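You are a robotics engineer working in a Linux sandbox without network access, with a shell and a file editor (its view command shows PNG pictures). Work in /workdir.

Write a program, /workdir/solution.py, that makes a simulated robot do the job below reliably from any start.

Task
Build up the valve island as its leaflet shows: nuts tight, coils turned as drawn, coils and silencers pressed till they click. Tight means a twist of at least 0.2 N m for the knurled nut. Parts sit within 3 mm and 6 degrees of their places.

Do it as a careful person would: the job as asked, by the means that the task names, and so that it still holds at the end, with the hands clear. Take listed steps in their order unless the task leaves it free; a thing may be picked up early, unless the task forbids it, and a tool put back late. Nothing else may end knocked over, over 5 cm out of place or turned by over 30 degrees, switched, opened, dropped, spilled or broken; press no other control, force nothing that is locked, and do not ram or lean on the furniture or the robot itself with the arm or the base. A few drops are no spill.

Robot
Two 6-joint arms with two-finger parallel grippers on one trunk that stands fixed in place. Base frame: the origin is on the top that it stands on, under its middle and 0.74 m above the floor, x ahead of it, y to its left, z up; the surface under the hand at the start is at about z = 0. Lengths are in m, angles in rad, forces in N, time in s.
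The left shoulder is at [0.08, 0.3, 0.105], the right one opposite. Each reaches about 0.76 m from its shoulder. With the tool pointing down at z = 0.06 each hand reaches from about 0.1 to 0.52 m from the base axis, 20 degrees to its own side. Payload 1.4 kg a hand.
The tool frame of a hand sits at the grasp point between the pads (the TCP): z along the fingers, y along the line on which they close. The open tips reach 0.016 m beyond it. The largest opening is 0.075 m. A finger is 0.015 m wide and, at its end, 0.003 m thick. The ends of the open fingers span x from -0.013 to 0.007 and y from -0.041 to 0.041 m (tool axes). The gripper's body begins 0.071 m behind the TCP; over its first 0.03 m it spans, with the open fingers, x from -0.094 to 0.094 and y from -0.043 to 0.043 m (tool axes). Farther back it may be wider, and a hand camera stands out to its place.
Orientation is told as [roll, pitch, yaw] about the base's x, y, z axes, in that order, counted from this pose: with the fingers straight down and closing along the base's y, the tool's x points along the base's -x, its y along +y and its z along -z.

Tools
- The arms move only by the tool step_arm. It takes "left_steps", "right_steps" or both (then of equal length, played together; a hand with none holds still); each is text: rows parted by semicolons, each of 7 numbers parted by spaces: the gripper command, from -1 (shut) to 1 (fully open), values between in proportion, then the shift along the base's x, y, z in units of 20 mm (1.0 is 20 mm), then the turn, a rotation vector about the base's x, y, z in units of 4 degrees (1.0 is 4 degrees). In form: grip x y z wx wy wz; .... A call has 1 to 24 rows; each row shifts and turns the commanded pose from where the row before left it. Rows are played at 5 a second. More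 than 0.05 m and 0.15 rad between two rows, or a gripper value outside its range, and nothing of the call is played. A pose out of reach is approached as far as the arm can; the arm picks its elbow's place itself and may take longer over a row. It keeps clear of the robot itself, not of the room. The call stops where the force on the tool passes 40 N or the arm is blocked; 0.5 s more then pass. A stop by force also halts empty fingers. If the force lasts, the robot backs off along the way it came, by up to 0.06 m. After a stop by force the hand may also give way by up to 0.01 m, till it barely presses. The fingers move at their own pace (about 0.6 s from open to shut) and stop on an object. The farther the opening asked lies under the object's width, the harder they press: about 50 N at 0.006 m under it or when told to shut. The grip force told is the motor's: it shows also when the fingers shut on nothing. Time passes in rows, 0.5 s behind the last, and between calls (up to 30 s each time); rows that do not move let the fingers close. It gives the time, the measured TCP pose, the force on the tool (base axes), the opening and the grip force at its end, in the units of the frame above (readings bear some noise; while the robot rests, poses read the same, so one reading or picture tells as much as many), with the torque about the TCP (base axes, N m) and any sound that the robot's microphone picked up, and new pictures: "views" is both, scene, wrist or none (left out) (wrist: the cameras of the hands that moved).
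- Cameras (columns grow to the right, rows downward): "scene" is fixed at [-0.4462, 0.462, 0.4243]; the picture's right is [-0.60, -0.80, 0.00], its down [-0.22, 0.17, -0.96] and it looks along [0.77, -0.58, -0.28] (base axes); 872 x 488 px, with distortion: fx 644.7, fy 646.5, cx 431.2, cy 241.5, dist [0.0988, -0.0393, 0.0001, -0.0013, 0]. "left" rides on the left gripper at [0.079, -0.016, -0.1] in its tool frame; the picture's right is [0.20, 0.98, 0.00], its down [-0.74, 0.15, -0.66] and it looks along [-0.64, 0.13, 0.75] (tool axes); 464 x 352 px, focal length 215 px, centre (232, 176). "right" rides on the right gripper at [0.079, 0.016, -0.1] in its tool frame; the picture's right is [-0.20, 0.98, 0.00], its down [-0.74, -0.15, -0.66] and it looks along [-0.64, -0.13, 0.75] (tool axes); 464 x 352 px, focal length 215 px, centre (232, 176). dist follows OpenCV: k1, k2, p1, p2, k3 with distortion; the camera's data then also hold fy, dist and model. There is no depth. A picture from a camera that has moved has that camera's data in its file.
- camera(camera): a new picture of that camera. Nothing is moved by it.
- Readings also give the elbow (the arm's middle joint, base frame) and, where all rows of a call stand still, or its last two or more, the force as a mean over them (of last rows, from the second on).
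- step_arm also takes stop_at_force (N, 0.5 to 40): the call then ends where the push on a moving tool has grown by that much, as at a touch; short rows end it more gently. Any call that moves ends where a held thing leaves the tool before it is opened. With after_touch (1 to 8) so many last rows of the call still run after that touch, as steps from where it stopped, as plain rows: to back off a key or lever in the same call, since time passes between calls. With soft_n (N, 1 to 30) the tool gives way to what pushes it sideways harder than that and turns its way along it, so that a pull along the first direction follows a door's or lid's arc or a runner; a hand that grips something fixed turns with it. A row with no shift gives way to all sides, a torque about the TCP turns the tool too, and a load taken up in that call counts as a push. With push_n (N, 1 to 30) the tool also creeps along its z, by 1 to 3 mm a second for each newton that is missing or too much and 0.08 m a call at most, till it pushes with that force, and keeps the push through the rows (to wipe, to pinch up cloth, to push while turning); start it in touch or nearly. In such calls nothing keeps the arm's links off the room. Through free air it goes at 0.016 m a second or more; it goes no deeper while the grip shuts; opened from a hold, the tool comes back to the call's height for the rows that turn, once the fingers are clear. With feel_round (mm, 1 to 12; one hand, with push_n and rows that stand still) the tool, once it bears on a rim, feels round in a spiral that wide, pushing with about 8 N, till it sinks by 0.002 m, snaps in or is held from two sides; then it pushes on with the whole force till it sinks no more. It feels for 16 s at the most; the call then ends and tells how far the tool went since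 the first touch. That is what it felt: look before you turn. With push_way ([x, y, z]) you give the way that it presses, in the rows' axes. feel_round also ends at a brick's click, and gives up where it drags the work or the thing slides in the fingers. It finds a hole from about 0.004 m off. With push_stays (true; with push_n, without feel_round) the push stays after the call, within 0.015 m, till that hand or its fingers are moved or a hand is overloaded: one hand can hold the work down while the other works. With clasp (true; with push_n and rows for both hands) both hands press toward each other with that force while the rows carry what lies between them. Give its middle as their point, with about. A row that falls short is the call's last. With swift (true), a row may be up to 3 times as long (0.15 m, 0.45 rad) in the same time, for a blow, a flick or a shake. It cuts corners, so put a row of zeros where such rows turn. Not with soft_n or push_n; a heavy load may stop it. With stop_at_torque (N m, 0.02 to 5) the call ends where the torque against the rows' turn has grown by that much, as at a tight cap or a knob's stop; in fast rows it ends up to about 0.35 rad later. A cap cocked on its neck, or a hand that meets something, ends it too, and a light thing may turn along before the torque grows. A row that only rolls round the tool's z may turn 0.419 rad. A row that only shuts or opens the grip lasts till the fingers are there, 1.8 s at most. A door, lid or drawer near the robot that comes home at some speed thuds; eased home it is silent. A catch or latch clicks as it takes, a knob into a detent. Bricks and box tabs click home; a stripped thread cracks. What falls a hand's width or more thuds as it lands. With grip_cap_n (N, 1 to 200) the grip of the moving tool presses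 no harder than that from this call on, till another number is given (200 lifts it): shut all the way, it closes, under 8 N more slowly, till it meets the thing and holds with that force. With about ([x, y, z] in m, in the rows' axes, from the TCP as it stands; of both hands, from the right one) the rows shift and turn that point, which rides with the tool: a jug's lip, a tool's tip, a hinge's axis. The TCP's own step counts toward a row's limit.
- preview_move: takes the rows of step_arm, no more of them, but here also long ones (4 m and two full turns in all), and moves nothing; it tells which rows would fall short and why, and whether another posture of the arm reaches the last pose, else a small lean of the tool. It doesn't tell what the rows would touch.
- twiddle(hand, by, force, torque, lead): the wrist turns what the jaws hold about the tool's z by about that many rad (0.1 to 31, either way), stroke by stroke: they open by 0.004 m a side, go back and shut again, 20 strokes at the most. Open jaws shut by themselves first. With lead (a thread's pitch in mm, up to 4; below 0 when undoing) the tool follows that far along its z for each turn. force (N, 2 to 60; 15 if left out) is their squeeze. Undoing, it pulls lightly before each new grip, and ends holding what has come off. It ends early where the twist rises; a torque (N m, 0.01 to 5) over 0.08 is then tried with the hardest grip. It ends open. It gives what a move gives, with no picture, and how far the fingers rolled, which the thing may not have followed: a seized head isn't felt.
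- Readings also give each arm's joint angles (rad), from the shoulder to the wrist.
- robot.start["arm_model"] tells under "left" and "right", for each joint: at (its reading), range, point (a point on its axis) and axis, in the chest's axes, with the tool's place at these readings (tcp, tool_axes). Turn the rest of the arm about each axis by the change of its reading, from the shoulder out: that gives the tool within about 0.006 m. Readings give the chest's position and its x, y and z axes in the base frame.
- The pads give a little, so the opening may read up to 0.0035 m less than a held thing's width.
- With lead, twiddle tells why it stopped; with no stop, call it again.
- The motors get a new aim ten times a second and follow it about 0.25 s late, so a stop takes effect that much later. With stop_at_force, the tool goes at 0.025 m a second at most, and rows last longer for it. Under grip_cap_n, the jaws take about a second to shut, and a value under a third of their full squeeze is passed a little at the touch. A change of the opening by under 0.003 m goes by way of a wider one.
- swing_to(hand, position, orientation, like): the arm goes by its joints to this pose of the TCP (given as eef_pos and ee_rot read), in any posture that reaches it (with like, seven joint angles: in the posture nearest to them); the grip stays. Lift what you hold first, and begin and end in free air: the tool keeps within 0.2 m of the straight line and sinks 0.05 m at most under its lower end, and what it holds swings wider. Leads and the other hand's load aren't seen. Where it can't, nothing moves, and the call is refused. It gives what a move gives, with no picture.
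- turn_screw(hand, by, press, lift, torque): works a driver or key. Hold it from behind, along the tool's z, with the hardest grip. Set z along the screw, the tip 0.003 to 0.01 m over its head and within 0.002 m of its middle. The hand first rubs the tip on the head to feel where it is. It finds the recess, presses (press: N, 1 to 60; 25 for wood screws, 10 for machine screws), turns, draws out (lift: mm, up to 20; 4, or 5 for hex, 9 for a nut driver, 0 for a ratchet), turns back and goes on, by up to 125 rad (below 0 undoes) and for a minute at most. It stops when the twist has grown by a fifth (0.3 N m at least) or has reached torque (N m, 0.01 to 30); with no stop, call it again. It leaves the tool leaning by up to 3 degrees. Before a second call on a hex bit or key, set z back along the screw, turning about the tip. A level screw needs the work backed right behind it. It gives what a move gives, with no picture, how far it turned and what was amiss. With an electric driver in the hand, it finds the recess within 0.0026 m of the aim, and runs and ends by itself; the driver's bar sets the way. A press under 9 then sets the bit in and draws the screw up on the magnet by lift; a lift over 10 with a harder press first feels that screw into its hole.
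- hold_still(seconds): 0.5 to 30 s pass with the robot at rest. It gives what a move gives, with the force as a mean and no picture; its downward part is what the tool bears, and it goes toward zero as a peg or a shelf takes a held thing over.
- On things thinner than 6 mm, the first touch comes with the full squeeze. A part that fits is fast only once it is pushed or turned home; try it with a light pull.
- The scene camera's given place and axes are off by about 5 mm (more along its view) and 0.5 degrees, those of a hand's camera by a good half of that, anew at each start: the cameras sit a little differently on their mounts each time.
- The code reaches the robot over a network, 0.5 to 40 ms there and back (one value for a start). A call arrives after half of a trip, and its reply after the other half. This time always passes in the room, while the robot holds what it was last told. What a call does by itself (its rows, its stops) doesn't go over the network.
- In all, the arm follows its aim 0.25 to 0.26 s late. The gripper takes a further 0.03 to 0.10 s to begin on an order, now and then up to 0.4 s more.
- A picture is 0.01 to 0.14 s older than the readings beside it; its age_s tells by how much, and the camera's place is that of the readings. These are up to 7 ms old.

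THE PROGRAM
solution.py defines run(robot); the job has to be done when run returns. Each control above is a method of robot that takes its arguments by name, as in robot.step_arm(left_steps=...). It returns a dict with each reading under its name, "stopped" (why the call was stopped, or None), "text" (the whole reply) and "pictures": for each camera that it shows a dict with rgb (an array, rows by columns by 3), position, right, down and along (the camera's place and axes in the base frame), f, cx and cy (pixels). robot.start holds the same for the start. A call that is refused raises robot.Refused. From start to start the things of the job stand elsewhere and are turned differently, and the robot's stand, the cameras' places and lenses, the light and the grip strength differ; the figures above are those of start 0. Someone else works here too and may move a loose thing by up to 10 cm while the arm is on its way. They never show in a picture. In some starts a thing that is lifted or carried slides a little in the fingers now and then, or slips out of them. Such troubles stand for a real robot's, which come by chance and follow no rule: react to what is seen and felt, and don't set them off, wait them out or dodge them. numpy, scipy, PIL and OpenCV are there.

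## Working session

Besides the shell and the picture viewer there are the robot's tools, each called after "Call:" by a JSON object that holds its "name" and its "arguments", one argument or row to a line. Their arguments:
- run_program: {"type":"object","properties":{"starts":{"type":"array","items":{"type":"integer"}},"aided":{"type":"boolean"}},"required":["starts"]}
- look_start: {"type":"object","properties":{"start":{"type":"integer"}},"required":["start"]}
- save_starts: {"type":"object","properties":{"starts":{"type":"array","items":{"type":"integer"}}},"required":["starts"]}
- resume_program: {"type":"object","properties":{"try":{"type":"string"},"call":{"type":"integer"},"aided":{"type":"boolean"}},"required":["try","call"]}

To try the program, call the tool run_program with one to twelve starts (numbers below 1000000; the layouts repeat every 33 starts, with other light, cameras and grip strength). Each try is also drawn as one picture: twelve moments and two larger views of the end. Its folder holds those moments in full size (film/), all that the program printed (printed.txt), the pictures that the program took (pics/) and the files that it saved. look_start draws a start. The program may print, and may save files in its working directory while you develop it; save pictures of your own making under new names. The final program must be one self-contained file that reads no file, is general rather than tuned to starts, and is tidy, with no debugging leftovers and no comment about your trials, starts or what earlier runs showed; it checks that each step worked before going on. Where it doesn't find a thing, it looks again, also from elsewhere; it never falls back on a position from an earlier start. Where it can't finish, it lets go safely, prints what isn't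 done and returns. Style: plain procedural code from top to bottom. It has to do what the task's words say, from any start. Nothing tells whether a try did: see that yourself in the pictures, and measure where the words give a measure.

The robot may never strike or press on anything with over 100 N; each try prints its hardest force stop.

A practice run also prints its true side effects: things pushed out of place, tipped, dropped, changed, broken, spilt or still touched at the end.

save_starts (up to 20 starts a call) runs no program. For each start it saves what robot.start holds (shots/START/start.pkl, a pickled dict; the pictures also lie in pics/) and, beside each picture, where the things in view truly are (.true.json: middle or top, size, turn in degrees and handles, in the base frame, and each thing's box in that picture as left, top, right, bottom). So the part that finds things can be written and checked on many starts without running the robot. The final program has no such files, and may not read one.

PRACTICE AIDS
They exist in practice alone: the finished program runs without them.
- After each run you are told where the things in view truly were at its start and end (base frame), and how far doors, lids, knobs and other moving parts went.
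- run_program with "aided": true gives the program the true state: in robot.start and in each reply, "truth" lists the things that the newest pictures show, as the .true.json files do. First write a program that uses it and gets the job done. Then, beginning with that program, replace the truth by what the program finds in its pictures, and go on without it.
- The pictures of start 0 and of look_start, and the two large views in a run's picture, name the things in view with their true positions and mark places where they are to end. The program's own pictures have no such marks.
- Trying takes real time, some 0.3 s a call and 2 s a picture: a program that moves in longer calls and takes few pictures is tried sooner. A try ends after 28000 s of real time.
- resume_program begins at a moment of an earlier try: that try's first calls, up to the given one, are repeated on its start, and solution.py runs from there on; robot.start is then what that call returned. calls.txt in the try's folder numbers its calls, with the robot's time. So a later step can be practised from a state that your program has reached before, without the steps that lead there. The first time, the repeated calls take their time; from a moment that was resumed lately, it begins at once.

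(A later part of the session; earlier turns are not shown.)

```bash
cd /workdir && ls . src dev runs && wc -l src/*.py dev/*.py
```

```text
.:
dev
pics
runs
shots
solution.py
src
start0

dev:
build.py
c1.pkl
c1.py
c2.py
c3.py
c4.py
c5.py
c6.py
c7.py
c8.pkl
c8.py
c9.py
c9b.py
devhooks.py
dv.py
edge.py
exp2.py
exp3.py
exp4.py
expbase.py
head0.py
kin.py
mont.py
sol.py
t_kin.py

runs:
002_start6
003_start1
004_start0
004_start1
004_start14
004_start9
005_start9
006_start1

src:
10_geometry.py
20_shapes.py
30_fit.py
40_calib.py
50_motion.py
   118 src/10_geometry.py
    80 src/20_shapes.py
   151 src/30_fit.py
   170 src/40_calib.py
   193 src/50_motion.py
    11 dev/build.py
    73 dev/c1.py
    36 dev/c2.py
    23 dev/c3.py
    16 dev/c4.py
    58 dev/c5.py
    14 dev/c6.py
    23 dev/c7.py
    75 dev/c8.py
    47 dev/c9.py
    48 dev/c9b.py
    46 dev/devhooks.py
    51 dev/dv.py
    97 dev/edge.py
    29 dev/exp2.py
    15 dev/exp3.py
    54 dev/exp4.py
    80 dev/expbase.py
    24 dev/head0.py
    42 dev/kin.py
    14 dev/mont.py
   893 dev/sol.py
    25 dev/t_kin.py
  2506 total
```

```bash
cd /workdir && cat src/10_geometry.py src/20_shapes.py src/30_fit.py
```

```text
"""Builds up the valve island: valves, knurled nuts, coils, silencers.

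Frames: a hand's frame has x away from its camera, y along the closing line and z up the fingers. A part's
frame lies in its underside, with x toward the valve's pin or the coil's plug. The manifold's frame lies in
the middle of its top, with x toward its back. Shapes are written in mm, everything else is in m and rad.
"""
import itertools

import cv2
import numpy as np
from scipy.optimize import least_squares
from scipy.spatial import ConvexHull
from scipy.spatial.distance import cdist
from scipy.spatial.transform import Rotation

SIDE = {"left": 1.0, "right": -1.0}
OTHER = {"left": "right", "right": "left"}
OPEN = 0.075
JOINT_LOW = np.array([-2.55, -1.535, 0.45, -1.535, -1.535, -2.059])
JOINT_HIGH = np.array([2.55, 2.059, 3.054, 1.535, 1.535, 2.059])


# ---------------------------------------------------------------- frames and kinematics

def rx(a):
    c, s = np.cos(a), np.sin(a)
    return np.array([[1, 0, 0], [0, c, -s], [0, s, c]])


def ry(a):
    c, s = np.cos(a), np.sin(a)
    return np.array([[c, 0, s], [0, 1, 0], [-s, 0, c]])


def rz(a):
    c, s = np.cos(a), np.sin(a)
    return np.array([[c, -s, 0], [s, c, 0], [0, 0, 1]])


def frame(R=np.eye(3), p=(0, 0, 0)):
    T = np.eye(4)
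    T[:3, :3], T[:3, 3] = R, p
    return T


def shift(x=0.0, y=0.0, z=0.0):
    return frame(p=(x, y, z))


def inv(T):
    return frame(T[:3, :3].T, -T[:3, :3].T @ T[:3, 3])


def apply(T, P):
    return np.asarray(P) @ T[:3, :3].T + T[:3, 3]


def moved(T, d):
    """T after a shift d[:3] and a turn d[3:] in its own axes."""
    return T @ frame(cv2.Rodrigues(np.array(d[3:], float))[0], d[:3])


def delta(A, B):
    """The step d for which moved(A, d) is B."""
    T = inv(A) @ B
    return np.r_[T[:3, 3], Rotation.from_matrix(T[:3, :3]).as_rotvec()]


def yaw_of(T):
    return np.arctan2(T[1, 0] - T[0, 1], T[0, 0] + T[1, 1])


def tilt_of(T):
    return np.arccos(np.clip(T[2, 2], -1, 1))


def norm(v):
    return np.linalg.norm(v, axis=-1)


def links(hand, q):
    """The frames of the six links and of the hand."""
    out, T = [], np.eye(4)
    for p, R in (((0.06, 0.3 * SIDE[hand], 0.105), rz(q[0])), ((0.02, 0, 0), ry(q[1])),
                 ((0, 0, 0.264), ry(q[2] - np.pi / 2)), ((0.245, 0, 0.06), ry(q[3] - np.pi / 2)),
                 ((0, 0, -0.074), rx(q[4])), ((0, 0, 0), rz(q[5])), ((-0.044, 0, -0.1663), np.eye(3))):
        T = T @ frame(R, p)
        out.append(T)
    return out


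def forward(hand, q):
    return links(hand, q)[-1]


def inverse(hand, T):
    """The joint angles for a pose of the hand, or None beyond the arm's length."""
    wrist = apply(T, (0.044, 0, 0.1663)) - (0.06, 0.3 * SIDE[hand], 0.105)
    turn = np.arctan2(wrist[1], wrist[0])
    R = rz(-turn) @ T[:3, :3]
    pitch = np.arctan2(R[0, 2], R[2, 2])
    r = norm(wrist[:2]) - 0.02 + 0.074 * np.sin(pitch)
    z = wrist[2] + 0.074 * np.cos(pitch)
    upper, fore = 0.264, np.hypot(0.245, 0.06)
    cosine = (r * r + z * z - upper ** 2 - fore ** 2) / (2 * upper * fore)
    if abs(cosine) > 1:
        return None
    bend = np.arccos(cosine)
    shoulder = np.arctan2(r, z) - np.arctan2(fore * np.sin(bend), upper + fore * cosine)
    elbow = bend + np.arctan2(0.06, 0.245)
    return np.array([turn, shoulder, elbow, np.pi + pitch - shoulder - elbow,
                     -np.arcsin(np.clip(R[1, 2], -1, 1)), np.arctan2(R[1, 0], R[1, 1])])


def joint_room(q):
    return -1.0 if q is None else min((q - JOINT_LOW).min(), (JOINT_HIGH - q).min())


# ---------------------------------------------------------------- shapes

def box(x0, x1, y0, y1, z0, z1):
    return "box", np.array([x0, y0, z0]) / 1000, np.array([x1, y1, z1]) / 1000


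def cone(x, y, z0, z1, r0, r1=None):
    return ("cone",) + tuple(v / 1000 for v in (x, y, z0, z1, r0, r1 or r0))


def ring(x, y, z, r):
    return "ring", x / 1000, y / 1000, z / 1000, r / 1000


def line(a, b):
    return "line", np.array(a) / 1000, np.array(b) / 1000


def corners(piece):
    if piece[0] == "box":
        return np.array(list(itertools.product(*zip(piece[1], piece[2]))))
    x, y, z0, z1, r0, r1 = piece[1:]
    a = np.linspace(0, 2 * np.pi, 16, endpoint=False)
    return np.vstack([np.c_[x + r * np.cos(a), y + r * np.sin(a), z + 0 * a] for z, r in ((z0, r0), (z1, r1))])


def shape(*pieces):
    """A model made of pieces, with the corners and face planes of the solid ones."""
    solid = [corners(piece) for piece in pieces if piece[0] in ("box", "cone")]
    planes = [np.unique(ConvexHull(P).equations.round(7), axis=0) for P in solid]
    return {"pieces": pieces, "solids": solid, "planes": planes}


STATIONS = {"blue": 50, "yellow": 0, "red": -50}
PORTS = np.array([(x, y, 0) for y in STATIONS.values() for x in (4, 19, 34)]) / 1000
MANIFOLD_TOP = 0.032
SHAPES = {
    "manifold": shape(
        box(-45.8, 45.8, -111.9, 111.9, -28.8, 0), box(-50.2, 50.2, -133.2, 133.2, -32, -28.8),
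        *[ring(x, y, 0.1, 4.8) for x, y, _ in PORTS * 1000], ring(0, -93.9, 0, 5.4), ring(0, 93.9, 0, 5.4),
        *[cone(-14, y, 0, 40, 3.8) for y in STATIONS.values()],
        *[cone(-34, y, 0, 8.4, 2.9) for y in STATIONS.values()]),
    "valve": shape(box(-44, 44, -14, 14, 0, 27.7), cone(28, 0, 27.7, 51, 4.9), ring(-14, 0, 27.7, 4.15),
                   ring(-34, 0, 27.7, 3.0), ring(-14, 0, 0, 4.15), ring(-34, 0, 0, 3.0)),
    "nut": shape(cone(0, 0, 0, 16, 12.7), ring(0, 0, 16, 4), ring(0, 0, 0, 4)),
    "coil": shape(box(-14.9, 14.9, -13.9, 13.9, 0, 25.8), box(14.9, 30.8, -9.8, 9.8, 0.5, 19.7),
                  ring(0, 0, 25.8, 5.05), ring(0, 0, 0, 5.05), ring(23.8, 0, 20.2, 2.2)),
    "silencer": shape(cone(0, 0, 0, 12.5, 4.9), cone(0, 0, 12.5, 16.5, 8.8), cone(0, 0, 16.5, 44, 8.7, 6.4)),
}

# Corners of the two fingers of the left hand as (x, distance from the pad, z); the right hand is its mirror.
FINGERS = {
    -1: {"tip": (-5.3, -0.2, -14.6), "nail": (-5.7, 2.5, -15.1), "knee": (-6.0, 7.5, 12.9),
         "knuckle": (-6.1, 24.9, 54.7), "root": (-6.1, 25.0, 62.6), "heel": (10.7, -0.1, -10.8),
         "back": (47.8, 1.8, 34.2), "inner": (-5.5, 4.3, 62.1), "far": (43.9, 24.6, 62.9)},
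    1: {"tip": (-4.9, 0.4, -15.1), "nail": (-6.5, 2.4, -14.0), "knee": (-6.6, 7.2, 13.1),
        "knuckle": (-6.5, 22.6, 49.3), "root": (-5.0, 24.4, 59.8), "heel": (6.9, 0.0, -13.4),
        "back": (48.1, 2.1, 33.9), "inner": (-5.5, 4.3, 62.1), "far": (43.9, 24.6, 62.9)},
}


def finger(hand, side, width):
    """The corners of one finger in the hand's frame, in mm."""
    return {name: np.array([x, SIDE[hand] * side * (width * 500 + y), z])
            for name, (x, y, z) in FINGERS[side].items()}


def gripper_shape(hand, width):
    """The edges of the open gripper that its own camera sees."""
    lines = []
    for side in FINGERS:
        at = finger(hand, side, width)
        names = ["back", "heel", "tip", "nail", "knee", "knuckle", "root"] + ["far"] * (side < 0)
        lines += [line(at[a], at[b]) for a, b in zip(names, names[1:])]
    s, half = SIDE[hand], width * 500
    lines.append(line((-5.4, s * (half - 30.5), 64.0), (-5.4, s * (half - 20), 64.0)))
    lines.append(line((2.1, s * (8 - half), 70.7), (2.1, s * (half - 42), 70.7)))
    return shape(*lines)


# ---------------------------------------------------------------- fitting a shape to a hand camera's picture

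FOCAL, CENTRE, SIZE = 214.8, np.array([231.5, 175.5]), (352, 464)


def pixels(Q):
    """Where points given in the camera's frame lie in its picture."""
    return Q[..., :2] / np.maximum(Q[..., 2:], 0.004) * FOCAL + CENTRE


def in_picture(uv, border=0):
    return np.all((uv >= border) & (uv <= np.array(SIZE[::-1]) - 1 - border), axis=-1)


def sample(image, uv, method=cv2.INTER_NEAREST):
    flat = np.asarray(uv, np.float32).reshape(-1, uv.shape[-2], 2)
    out = cv2.remap(image, flat, None, method, borderMode=cv2.BORDER_REPLICATE)
    return out.reshape(uv.shape[:-1] + image.shape[2:])


def paint(mask, solids, X):
    """Marks in the mask what the solids cover when they stand at X in the camera's frame."""
    for P in solids:
        Q = apply(X, P)
        if Q[:, 2].max() > 0.02:
            hull = cv2.convexHull((pixels(Q).clip(-4000, 4000) * 8).astype(np.int32))
            cv2.fillConvexPoly(mask, hull, 1, shift=3)
    return mask


def grown(mask, by):
    return cv2.dilate(mask.astype(np.uint8), cv2.getStructuringElement(cv2.MORPH_ELLIPSE, (2 * by + 1,) * 2))


def hidden(P, eye, planes):
    """Which points have one of the convex solids between themselves and the eye."""
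    out = np.zeros(len(P), bool)
    for E in planes:
        slope = (P - eye) @ E[:, :3].T + 1e-12
        t = -(E[:, :3] @ eye + E[:, 3] + 1e-4) / slope
        out |= np.where(slope < 0, t, 0).max(1).clip(0) < np.where(slope > 0, t, 1).min(1).clip(None, 1)
    return out


def outline(model, eye, step):
    """Points on the model's edges that the eye can see, and the edges' directions there."""
    lines, circles = [], []
    for piece in model["pieces"]:
        if piece[0] == "box":
            c = corners(piece)
            lines += [(c[i], c[i | bit]) for i in range(8) for bit in (1, 2, 4) if not i & bit]
        elif piece[0] == "line":
            lines.append(piece[1:])
        elif piece[0] == "ring":
            circles.append(piece[1:])
        else:
            x, y, z0, z1, r0, r1 = piece[1:]
            circles += [(x, y, z0, r0), (x, y, z1, r1)]
            radius = r0 + (r1 - r0) * (eye[2] - z0) / (z1 - z0)
            half = np.arccos(np.clip(radius / np.hypot(eye[0] - x, eye[1] - y), -1, 1))
            for a in np.arctan2(eye[1] - y, eye[0] - x) + np.array([-half, half]):
                lines.append([np.array([x + r * np.cos(a), y + r * np.sin(a), z]) for z, r in ((z0, r0), (z1, r1))])
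    P, D = [], []
    for a, b in lines:
        n = max(2, int(norm(b - a) / step))
        P.append(a + np.outer((np.arange(n) + 0.5) / n, b - a))
        D.append(np.tile((b - a) / norm(b - a), (n, 1)))
    for x, y, z, r in circles:
        a = np.linspace(0, 2 * np.pi, max(16, int(9 * r / step)), endpoint=False)
        P.append(np.c_[x + r * np.cos(a), y + r * np.sin(a), z + 0 * a])
        D.append(np.c_[-np.sin(a), np.cos(a), 0 * a])
    P, D = np.vstack(P), np.vstack(D)
    seen = ~hidden(P, eye, model["planes"])
    return P[seen], D[seen]


def match_edges(image, mask, model, X, reach):
    """Seeks, across each visible edge point of the model, the edge in the picture."""
    eye = inv(X)[:3, 3]
    P, D = outline(model, eye, 3 * min(norm(eye), 0.3) / FOCAL)
    Q = apply(X, P)
    uv = pixels(Q)
    ok = (Q[:, 2] > 0.02) & in_picture(uv, 3)
    if ok.sum() >= 12:
        ok &= sample(mask, uv) == 0
    if ok.sum() < 12:
        return None
    P, D, Q, uv = P[ok], D[ok], Q[ok], uv[ok]
    along = pixels(apply(X, P + D * 1e-4)) - uv
    along /= norm(along)[:, None] + 1e-12
    across = np.c_[-along[:, 1], along[:, 0]]
    s = np.arange(-reach - 1, reach + 1.01, 0.5)
    strip = sum(sample(image, (uv + k * along)[:, None] + across[:, None] * s[:, None], cv2.INTER_CUBIC)
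                for k in (-1, 0, 1)) / 3
    slope = norm(strip[:, 2:] - strip[:, :-2])
    before, here, after, s = slope[:, :-2], slope[:, 1:-1], slope[:, 2:], s[2:-2]
    merit = (here >= before) * (here > after) * np.minimum(here, 60) ** 0.7 * np.exp(-(s / reach) ** 2)
    best = np.arange(len(P)), merit.argmax(1)
    bend = np.minimum(before[best] - 2 * here[best] + after[best], -1e-6)
    pull = FOCAL / Q[:, 2:] * np.c_[across, -(across * Q[:, :2]).sum(1) / Q[:, 2]] @ X[:3, :3]
    return {"offset": s[best[1]] + 0.25 * np.clip((before[best] - after[best]) / bend, -1, 1),
            "weight": (merit[best] > 0) * np.clip((here[best] - 3.5) / 10, 0, 1),
            "jacobian": np.c_[pull, np.cross(P, pull)], "seen": ok.mean(), "uv": uv}


def spread(*sigma):
    """The covariance of a pose from its spreads in mm (three) and degrees (three)."""
    return np.diag(np.r_[np.array(sigma[:3]) / 1000, np.radians(sigma[3:])] ** 2)


def fit(image, mask, model, X, covariance, reaches=(5, 3, 2, 2), expected=None):
    """Moves the model from its pose X in the camera's frame onto the picture's edges.

    Gives the pose, the share of the edge points that met an edge (score), the share that was in view (seen)
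    and what the picture alone tells about the pose (information).
    """
    expected = X if expected is None else expected
    prior = np.linalg.inv(covariance)
    for reach in reaches:
        found = match_edges(image, mask, model, X, reach)
        if found is None:
            return {"pose": X, "score": 0.0, "seen": 0.0, "count": 0}
        J, offset, step, off = found["jacobian"], found["offset"], np.zeros(6), delta(expected, X)
        for scale in (0.6, 0.6, 0.4, 0.3, 0.3, 0.3):
            w = found["weight"] / (1 + ((offset - J @ step) / (reach * scale)) ** 2) ** 2
            information = J.T @ (J * w[:, None])
            step = np.linalg.solve(information + prior, J.T @ (w * offset) - prior @ off)
        X = moved(X, step)
    met = (found["weight"] > 0.15) & (np.abs(offset - J @ step) < 0.8)
    return {"pose": X, "score": met.mean(), "seen": found["seen"], "count": met.sum(), "information": information,
            "uv": found["uv"], "met": met,  # DEV
            }


def dark_spots(rgb):
    """The middles and long diameters of the dark ellipses in a picture."""
    grey = cv2.GaussianBlur(rgb.max(2), (0, 0), 0.7)
    out = []
    for level in (18, 25, 35, 48, 65, 85, 110, 140):
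        for contour in cv2.findContours((grey < level).astype(np.uint8), cv2.RETR_LIST, cv2.CHAIN_APPROX_NONE)[0]:
            if not 8 < len(contour) < 150 or cv2.contourArea(contour, True) > 0:
                continue
            middle, (a, b), angle = cv2.fitEllipse(contour)
            if not (2 < a and b < 3.5 * a) or any(norm(np.subtract(middle, spot[:2])) < 3 for spot in out):
                continue
            radii = norm((contour[:, 0] - middle) @ rz(np.radians(angle))[:2, :2] / (a, b))
            if radii.std() * np.sqrt(a * b) < 0.4:
                out.append((*middle, b + 1))
    return np.reshape(out, (-1, 3))
```

```bash
cd /workdir && cat src/40_calib.py src/50_motion.py
```

```text
# ---------------------------------------------------------------- what is known, and the arms' calibration

MOUNTS = {
    hand: frame(np.diag([-1.0, 1, -1]) @ Rotation.from_rotvec(turn).as_matrix(), (-0.0786, -0.016 * SIDE[hand], 0.1003))
    for hand, turn in (("left", (-0.599, -0.488, 1.304)), ("right", (-0.514, -0.632, 1.690)))}
OFFSET_SPREAD = np.radians([0.7, 0.6, 0.6, 3.0, 3.0, 3.0])
JOINT_PLAY = np.radians([0.08, 0.08, 0.1, 0.3, 0.2, 0.15])

ARMS = {}
WORLD = {}


def begin(robot):
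    WORLD.clear()
    WORLD.update(robot=robot, manifold=None, sightings=[], views=[], parts=[], leaflet=None, clutter=[], heard="")
    for hand in SIDE:
        ARMS[hand] = {"offsets": np.zeros(6), "mount": MOUNTS[hand], "finger_mount": MOUNTS[hand],
                      "grip": OPEN, "held": None}
    note(robot.start)
    for hand in SIDE:
        ARMS[hand]["aim"] = ARMS[hand]["read"]


def note(reply):
    """Takes over the readings of a reply."""
    for hand, arm in ARMS.items():
        arm["read"] = frame(Rotation.from_euler("xyz", reply[hand + "_ee_rot"]).as_matrix(), reply[hand + "_eef_pos"])
        s, q = SIDE[hand], reply[hand + "_joint angles"]
        told = np.array([-s * q[0], q[1], q[3], q[4], s * (q[5] - np.pi / 2), s * q[6]])
        finer = inverse(hand, arm["read"])
        arm["joints"] = finer if finer is not None and np.abs(finer - told).max() < 0.02 else told
        arm["width"] = reply[hand + "_width"]
        arm["force"] = np.array(reply[hand + "_ft_force"])
        arm["torque"] = np.array(reply[hand + "_torque"])
    return reply


def joints(hand):
    return ARMS[hand]["joints"] + ARMS[hand]["offsets"]


def hand_pose(hand):
    return forward(hand, joints(hand))


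def camera_pose(view):
    arm = ARMS[view["hand"]]
    return forward(view["hand"], view["joints"] + arm["offsets"]) @ arm["mount"]


def gripper_mask(hand, width):
    solids = [corners(box(-5, 90, -40, 40, 69, 88))]
    for side in FINGERS:
        at = finger(hand, side, width)
        solids.append(np.array([at[name] for name in ("tip", "nail", "heel", "knee", "back", "inner")]) / 1000)
        solids.append(np.array([at[name] for name in at if name not in ("tip", "nail", "heel")]
                               + [at["back"] + (30, 0, 34)]) / 1000)
    solids.append(corners(box(-6, 40, SIDE[hand] * (width * 500 - 36), SIDE[hand] * (width * 500 + 25), 63, 70)))
    return grown(paint(np.zeros(SIZE, np.uint8), solids, inv(ARMS[hand]["mount"])), 3)


def look(hand, picture=None):
    """A picture of the hand's camera, with all that is needed to use it later."""
    rgb = (picture or WORLD["robot"].camera(camera=hand)["pictures"][hand])["rgb"]
    rgb = np.ascontiguousarray(rgb, np.uint8)
    arm = ARMS[hand]
    return {"hand": hand, "rgb": rgb, "image": cv2.GaussianBlur(rgb.astype(np.float32), (0, 0), 0.6),
            "joints": arm["joints"], "width": arm["width"], "mask": gripper_mask(hand, arm["width"])}


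def calibrate_mount(hand, views):
    """Finds where the camera sits on the hand from how it sees the open fingers."""
    nominal, nothing = inv(MOUNTS[hand]), np.zeros(SIZE, np.uint8)
    lever = twists(np.eye(4), MOUNTS[hand])
    covariance = lever @ spread(3, 3, 4, 0.2, 0.2, 0.2) @ lever.T

    def fit_view(view, X, reaches):
        return fit(view["image"], nothing, gripper_shape(hand, view["width"]), X, covariance, reaches, nominal)

    starts = [shift(x, y, z) @ nominal for x in (-0.004, 0, 0.004) for y in (-0.004, 0, 0.004) for z in (-0.003, 0.003)]
    rough = max((fit_view(view, X, (8, 6, 4, 3, 2)) for view in views[:2] for X in starts), key=lambda f: f["score"])
    steps = [delta(MOUNTS[hand], inv(fit_view(view, rough["pose"], (3, 2, 2))["pose"])) for view in views]
    ARMS[hand]["mount"] = ARMS[hand]["finger_mount"] = moved(MOUNTS[hand], np.median(steps, axis=0))
    log('mount', hand, rough['score'], np.median(steps, axis=0) * 1e3, np.std(steps, axis=0) * 1e3)  # DEV
    for view in views:
        view["mask"] = gripper_mask(hand, view["width"])


def twists(T, about):
    """How T moves, in its own axes, when it rides on the frame `about` and that shifts or turns."""
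    R, p = T[:3, :3].T @ about[:3, :3], apply(inv(T), about[:3, 3])
    return np.block([[R, np.cross(p, R.T).T], [np.zeros((3, 3)), R]])


def joint_twists(T, hand, q):
    return np.stack([twists(T, link)[:, axis] for link, axis in zip(links(hand, q), (5, 4, 4, 4, 3, 5))], axis=1)


def add_sighting(view, found):
    """Keeps a fit of the manifold for the calibration."""
    J = joint_twists(camera_pose(view) @ found["pose"], view["hand"], view["joints"])
    covariance = np.linalg.inv(found["information"] + np.eye(6)) + J * JOINT_PLAY ** 2 @ J.T
    WORLD["sightings"].append({"hand": view["hand"], "joints": view["joints"], "pose": found["pose"],
                               "weight": np.linalg.inv(covariance + spread(0.2, 0.2, 0.2, 0.05, 0.05, 0.05))})


def calibrate():
    """Solves for the joints' offsets, the cameras' mounts and the manifold's place from all its sightings."""
    mount_spread = np.r_[[0.0005] * 3, np.radians([0.15] * 3)]
    prior = 1 / np.r_[1, 1, 0.0005, 1, OFFSET_SPREAD, mount_spread, OFFSET_SPREAD, mount_spread] ** 2
    for tolerance in (1e9, 1e9, 100, 20, 20, 20):
        M = WORLD["manifold"]
        off = np.concatenate([[0, 0, M[2, 3] - MANIFOLD_TOP, 0]]
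                             + [np.r_[arm["offsets"], delta(arm["finger_mount"], arm["mount"])] for arm in ARMS.values()])
        normal, pull = np.diag(prior), -prior * off
        for sighting in WORLD["sightings"]:
            hand, camera = sighting["hand"], camera_pose(sighting)
            seen, first = camera @ sighting["pose"], 4 + 12 * list(ARMS).index(hand)
            J = np.zeros((6, 28))
            J[:, :4] = -np.eye(6)[:, [0, 1, 2, 5]]
            J[:, first:first + 6] = joint_twists(seen, hand, sighting["joints"] + ARMS[hand]["offsets"])
            J[:, first + 6:first + 12] = twists(seen, camera)
            error = delta(seen, M)
            sighting["misfit"] = error @ sighting["weight"] @ error
            weighted = J.T @ sighting["weight"] / (1 + sighting["misfit"] / tolerance)
            normal, pull = normal + weighted @ J, pull + weighted @ error
        step = np.linalg.solve(normal, pull)
        WORLD["manifold"] = moved(M, np.r_[step[:3], 0, 0, step[3]])
        for arm, part in zip(ARMS.values(), step[4:].reshape(2, 12)):
            arm["offsets"], arm["mount"] = arm["offsets"] + part[:6], moved(arm["mount"], part[6:])


def on_plane(camera, uv, z):
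    """The points at height z that a camera sees at these pixels."""
    rays = np.c_[(uv - CENTRE) / FOCAL, np.ones(len(uv))] @ camera[:3, :3].T
    return camera[:3, 3] + rays * ((z - camera[2, 3]) / np.minimum(rays[:, 2:], -1e-3))


def find_manifold(view):
    """Fits the bare manifold in a view, starting from the pattern of its nine ports."""
    camera, spots = camera_pose(view), dark_spots(view["rgb"])
    P = on_plane(camera, spots[:, :2], MANIFOLD_TOP)
    size = spots[:, 2] / FOCAL * apply(inv(camera), P)[:, 2]
    keep = (size > 0.006) & (size < 0.02)
    spots, z = spots[keep], P[keep, 0] + 1j * P[keep, 1]
    ports, guesses = PORTS[:, 0] + 1j * PORTS[:, 1], {}
    for (i, j), a in itertools.product(itertools.permutations(range(len(z)), 2), range(6)):
        turn = (z[j] - z[i]) / (ports[a + 3] - ports[a])
        if 0.75 < abs(turn) < 1.33:
            gap = np.abs(((ports - ports[a]) * turn + z[i])[:, None] - z)
            hit = gap.min(1) < 0.005
            if hit.sum() >= 5:
                middle = z[i] - turn * ports[a]
                guesses[tuple(np.where(hit, gap.argmin(1), -1))] = (
                    hit.sum() - gap.min(1)[hit].sum() / 0.01,
                    frame(rz(np.angle(turn)), (middle.real, middle.imag, MANIFOLD_TOP)))
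    fits = []
    for match in sorted(guesses, key=lambda m: -guesses[m][0])[:6]:
        X, match = inv(camera) @ guesses[match][1], np.array(match)

        def misfit(d):
            seen = pixels(apply(moved(X, d), PORTS[match >= 0]))
            return np.r_[(seen - spots[match[match >= 0], :2]).ravel() / 0.3, d[3:] / 0.06]

        X = moved(X, least_squares(misfit, np.zeros(6), loss="soft_l1").x)
        fits.append(fit(view["image"], view["mask"], SHAPES["manifold"], X, spread(10, 10, 10, 3, 3, 3), (5, 4, 3, 2, 2)))
    fits = [f for f in fits if f["score"] > 0.62 and f["count"] > 150 and tilt_of(camera @ f["pose"]) < 0.25]
    return max(fits, key=lambda f: f["score"], default=None)


# ---------------------------------------------------------------- room to move

def beads(a, b, radius, spacing):
    """Balls in a row from a to b (mm), as rows of x, y, z and radius in m."""
    n = int(norm(np.subtract(b, a)) / spacing) + 2
    return np.c_[np.linspace(a, b, n), np.full(n, radius)] / 1000


def placed(T, balls):
    return np.c_[apply(T, balls[:, :3]), balls[:, 3]]


POLE = np.vstack([beads((0, 0, 0), (0, 0, 25), 52, 25), beads((0, 0, 60), (-5, 0, 85), 40, 25),
                  beads((-10, 0, 110), (-200, 0, 600), 21, 25)])
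UPPER_ARM = np.vstack([beads((0, 0, 0), (0, 0, 45), 44, 25), beads((0, 0, 70), (0, 0, 190), 34, 25),
                       beads((0, 0, 215), (0, 0, 264), 46, 25)])
FOREARM = beads((45, 0, 55), (245, 0, 60), 35, 25)
WRIST = beads((45, 0, -30), (50, 0, -74), 38, 50)


def hand_balls(hand, width):
    """Balls that cover the hand, its camera and its fingers."""
    half, s = max(43, width * 500 + 25) - 4, SIDE[hand]
    rail = [(-3, -half, 66), (48, -half, 66), (90, -half, 73), (90, half, 73), (48, half, 66), (-3, half, 66)]
    rows = [beads(a, b, 4, 16) for a, b in zip(rail, rail[1:] + rail[:1])]
    rows += [beads((44, 0, 115), (44, 0, 190), 35, 40), beads((-86, -17 * s, 108), (-84, -17 * s, 110), 19, 9),
             beads((-65, -14 * s, 118), (0, 0, 145), 11, 25)]
    for side in (-1, 1):
        y = side * (width * 500 + np.array([1, 2, 6.5, 23, 16]))
        rows += [beads(a, b, 1, 6) for a, b in (
            ((-6, y[1], -15), (11, y[1], -15)), ((-6, y[1], -15), (-6, y[2], 13)), ((-6, y[2], 13), (-6, y[3], 52)),
            ((11, y[1], -15), (31, y[2], 13)), ((31, y[2], 13), (48, y[4], 34)), ((48, y[4], 34), (72, y[3], 62)),
            ((11, y[0], -13), (72, y[0], 62)))]
    return np.vstack(rows)


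def part_balls(kind):
    """Balls along the edges of a part."""
    rows = []
    for P in SHAPES[kind]["solids"]:
        if len(P) == 8:
            rows += [beads(P[i] * 1000, P[i | bit] * 1000, 0, 8) for i in range(8) for bit in (1, 2, 4) if not i & bit]
        else:
            rows.append(np.c_[P[::2], np.zeros(len(P) // 2)])
    return np.vstack(rows)


def arm_balls(hand, frames):
    """Balls that cover the arm's foot and its two long links."""
    foot = beads((60, 300 * SIDE[hand], 0), (60, 300 * SIDE[hand], 60), 38, 30)
    return foot, np.vstack([placed(frames[1], UPPER_ARM), placed(frames[2], FOREARM)])


def things(but=()):
    """What stands on the table, as pairs of pose and solids."""
    out = [(part["pose"], SHAPES[part["kind"]]["solids"]) for part in WORLD["parts"]
           if part["state"] != "held" and not any(part is other for other in but)]
    if WORLD["manifold"] is not None:
        out.append((WORLD["manifold"], SHAPES["manifold"]["solids"] + [corners(box(-60, -46, -64, 64, -22, -6))]))
    return out + WORLD["clutter"]


def room(hand, width=None, held=None, but=()):
    """Gathers what clearance() needs: the moving balls and all that they must keep off."""
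    arm, other = ARMS[hand], OTHER[hand]
    tool = hand_balls(hand, arm["width"] if width is None else width)
    held = held or arm["held"]
    if held:
        tool = np.vstack([tool, placed(held["in_hand"], part_balls(held["kind"]))])
    boxes = [(inv(T), P.min(0), P.max(0)) for T, solids in things(but) for P in solids]
    boxes += [(shift(-0.06, -0.3 * s), (-0.036, -0.1, 0), (0.036, 0.1, 0.003)) for s in SIDE.values()]
    into, low, high = (np.array(column) for column in zip(*boxes))
    frames = links(other, joints(other))
    fixed = np.vstack([POLE, *arm_balls(other, frames), placed(frames[3], WRIST),
                       placed(frames[6], hand_balls(other, OPEN))]) + (0, 0, 0, 0.004)
    return {"hand": hand, "tool": tool, "fixed": fixed, "turn": into[:, :3, :3].transpose(0, 2, 1),
            "offset": (into[:, :3, 3] - (low + high) / 2)[:, None], "half": (high - low)[:, None] / 2}


def ball_gap(A, B):
    return (cdist(A[:, :3], B[:, :3]) - A[:, 3:] - B[:, 3]).min()


def clearance(space, q, table=True):
    """The least distance of the arm at these joint angles from anything else."""
    frames = links(space["hand"], q)
    tool = np.vstack([placed(frames[6], space["tool"]), placed(frames[3], WRIST)])
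    foot, arm = arm_balls(space["hand"], frames)
    balls = np.vstack([tool, arm[5:]])
    beyond = np.abs(balls[:, :3] @ space["turn"] + space["offset"]) - space["half"]
    gaps = norm(beyond.clip(0)) + beyond.max(2).clip(None, 0) - balls[:, 3]
    return min(gaps.min(), ball_gap(balls, space["fixed"]), ball_gap(tool, np.vstack([foot, arm[:-4]])),
               (tool[:, 2] - tool[:, 3]).min() if table else 1.0)


def between(a, b, step):
    """Joint angles on the way from a to b, with the wrist's joints allowed longer steps."""
    return np.linspace(a, b, int(norm((b - a) * (1, 1, 1, 0.7, 0.6, 0.5)) / step) + 2)[1:]


def route(space, start, goal, margin):
    """Joint angles through which the arm gets from start to goal with room to spare, or None."""
    ends = [(q, clearance(space, q)) for q in (start, goal)]

    def free(q):
        return clearance(space, q) > min([margin] + [gap - 0.002 + 0.03 * norm(q - end) for end, gap in ends])

    def open_way(a, b):
        way = between(a, b, 0.035)
        return all(free(q) for q in way[2::5]) and all(free(q) for q in way)

    if open_way(start, goal):
        return [goal]
    chance = np.random.default_rng(0)
    trees = [[(start, [])], [(goal, [goal])]]
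    for attempt in range(300):
        share = (0.5, 0.0, 1.0)[attempt % 3] if attempt < 12 else chance.uniform()
        q = start + share * (goal - start)
        lift = 0.08 * (attempt // 3 + 1) if attempt < 12 else chance.uniform(0, 0.4)
        q = q + lift * np.array([0, -0.6, -0.4, 0.6, 0, 0]) + chance.normal(0, 0.3 * (attempt >= 12), 6)
        q = q.clip(JOINT_LOW + 0.12, JOINT_HIGH - 0.12)
        if not free(q):
            continue
        ways = [next((way for node, way in sorted(tree, key=lambda n: norm(n[0] - q))[:3] if open_way(node, q)), None)
                for tree in trees]
        if None not in ways:
            return ways[0] + [q] + ways[1][::-1]
        for tree, way in zip(trees, ways):
            if way is not None:
                tree.append((q, way + [q]))
    return None


# ---------------------------------------------------------------- moving

def play(hand, aims, **options):
    """Sends the hand through these poses (as the motors read them); gives the last reply."""
    arm, reply = ARMS[hand], None
    for first in range(0, len(aims), 24):
        rows = []
        for aim in aims[first:first + 24]:
            step = (aim[:3, 3] - arm["aim"][:3, 3]) / 0.02
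            turn = Rotation.from_matrix(aim[:3, :3] @ arm["aim"][:3, :3].T).as_rotvec() / np.radians(4)
            rows.append(" ".join("%.4f" % v for v in (2 * arm["grip"] / OPEN - 1, *step, *turn)))
            arm["aim"] = aim
        reply = note(WORLD["robot"].step_arm(**{hand + "_steps": "; ".join(rows)}, **options))
        log('play', hand, len(rows), options, 'lag', mm(delta(arm['aim'], arm['read'])), 'F', arm['force'], 'T', arm['torque'], 'w', arm['width'], reply[hand + '_grasp_force'])  # DEV
        if reply["stopped"]:
            arm["aim"] = arm["read"]
            break
    return reply


def as_read(hand, T):
    """The pose that the motors read when the hand truly is at T."""
    q = inverse(hand, T)
    if q is None:
        return T @ inv(hand_pose(hand)) @ ARMS[hand]["read"]
    return forward(hand, q - ARMS[hand]["offsets"])


def reach(hand, T, spare=0.02):
    """The joint angles for the pose T if the arm can take them, else None."""
    q = inverse(hand, T)
    return q if q is not None and min(joint_room(q) + 0.02, joint_room(q - ARMS[hand]["offsets"])) > spare else None


def glide(hand, T, stride=0.02, **options):
    """Moves the hand straight to T."""
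    start, goal = ARMS[hand]["aim"], as_read(hand, T)
    d = delta(start, goal)
    n = int(max(norm(d[:3]) / stride, norm(d[3:]) / 0.12)) + 1
    return play(hand, [moved(start, d * (k + 1) / n) for k in range(n)], **options)


def travel(hand, goal, margin=0.02):
    """Takes the arm to these joint angles round all that is in the way; tells whether it got there."""
    arm, start = ARMS[hand], joints(hand)
    space = room(hand)
    stops = route(space, start, goal, margin) or route(space, start, goal, margin / 3)
    if stops is None:
        log('no route', hand, start, goal)  # DEV
        return False
    way = np.vstack([between(a, b, 0.06) for a, b in zip([start] + stops, stops)])
    reply = play(hand, [forward(hand, q - arm["offsets"]) for q in way])
    return not reply["stopped"] and np.abs(joints(hand) - goal).max() < 0.06


def grip(hand, width, **options):
    ARMS[hand]["grip"] = min(max(width, 0.0), OPEN)
    return play(hand, [ARMS[hand]["aim"]], **options)
```

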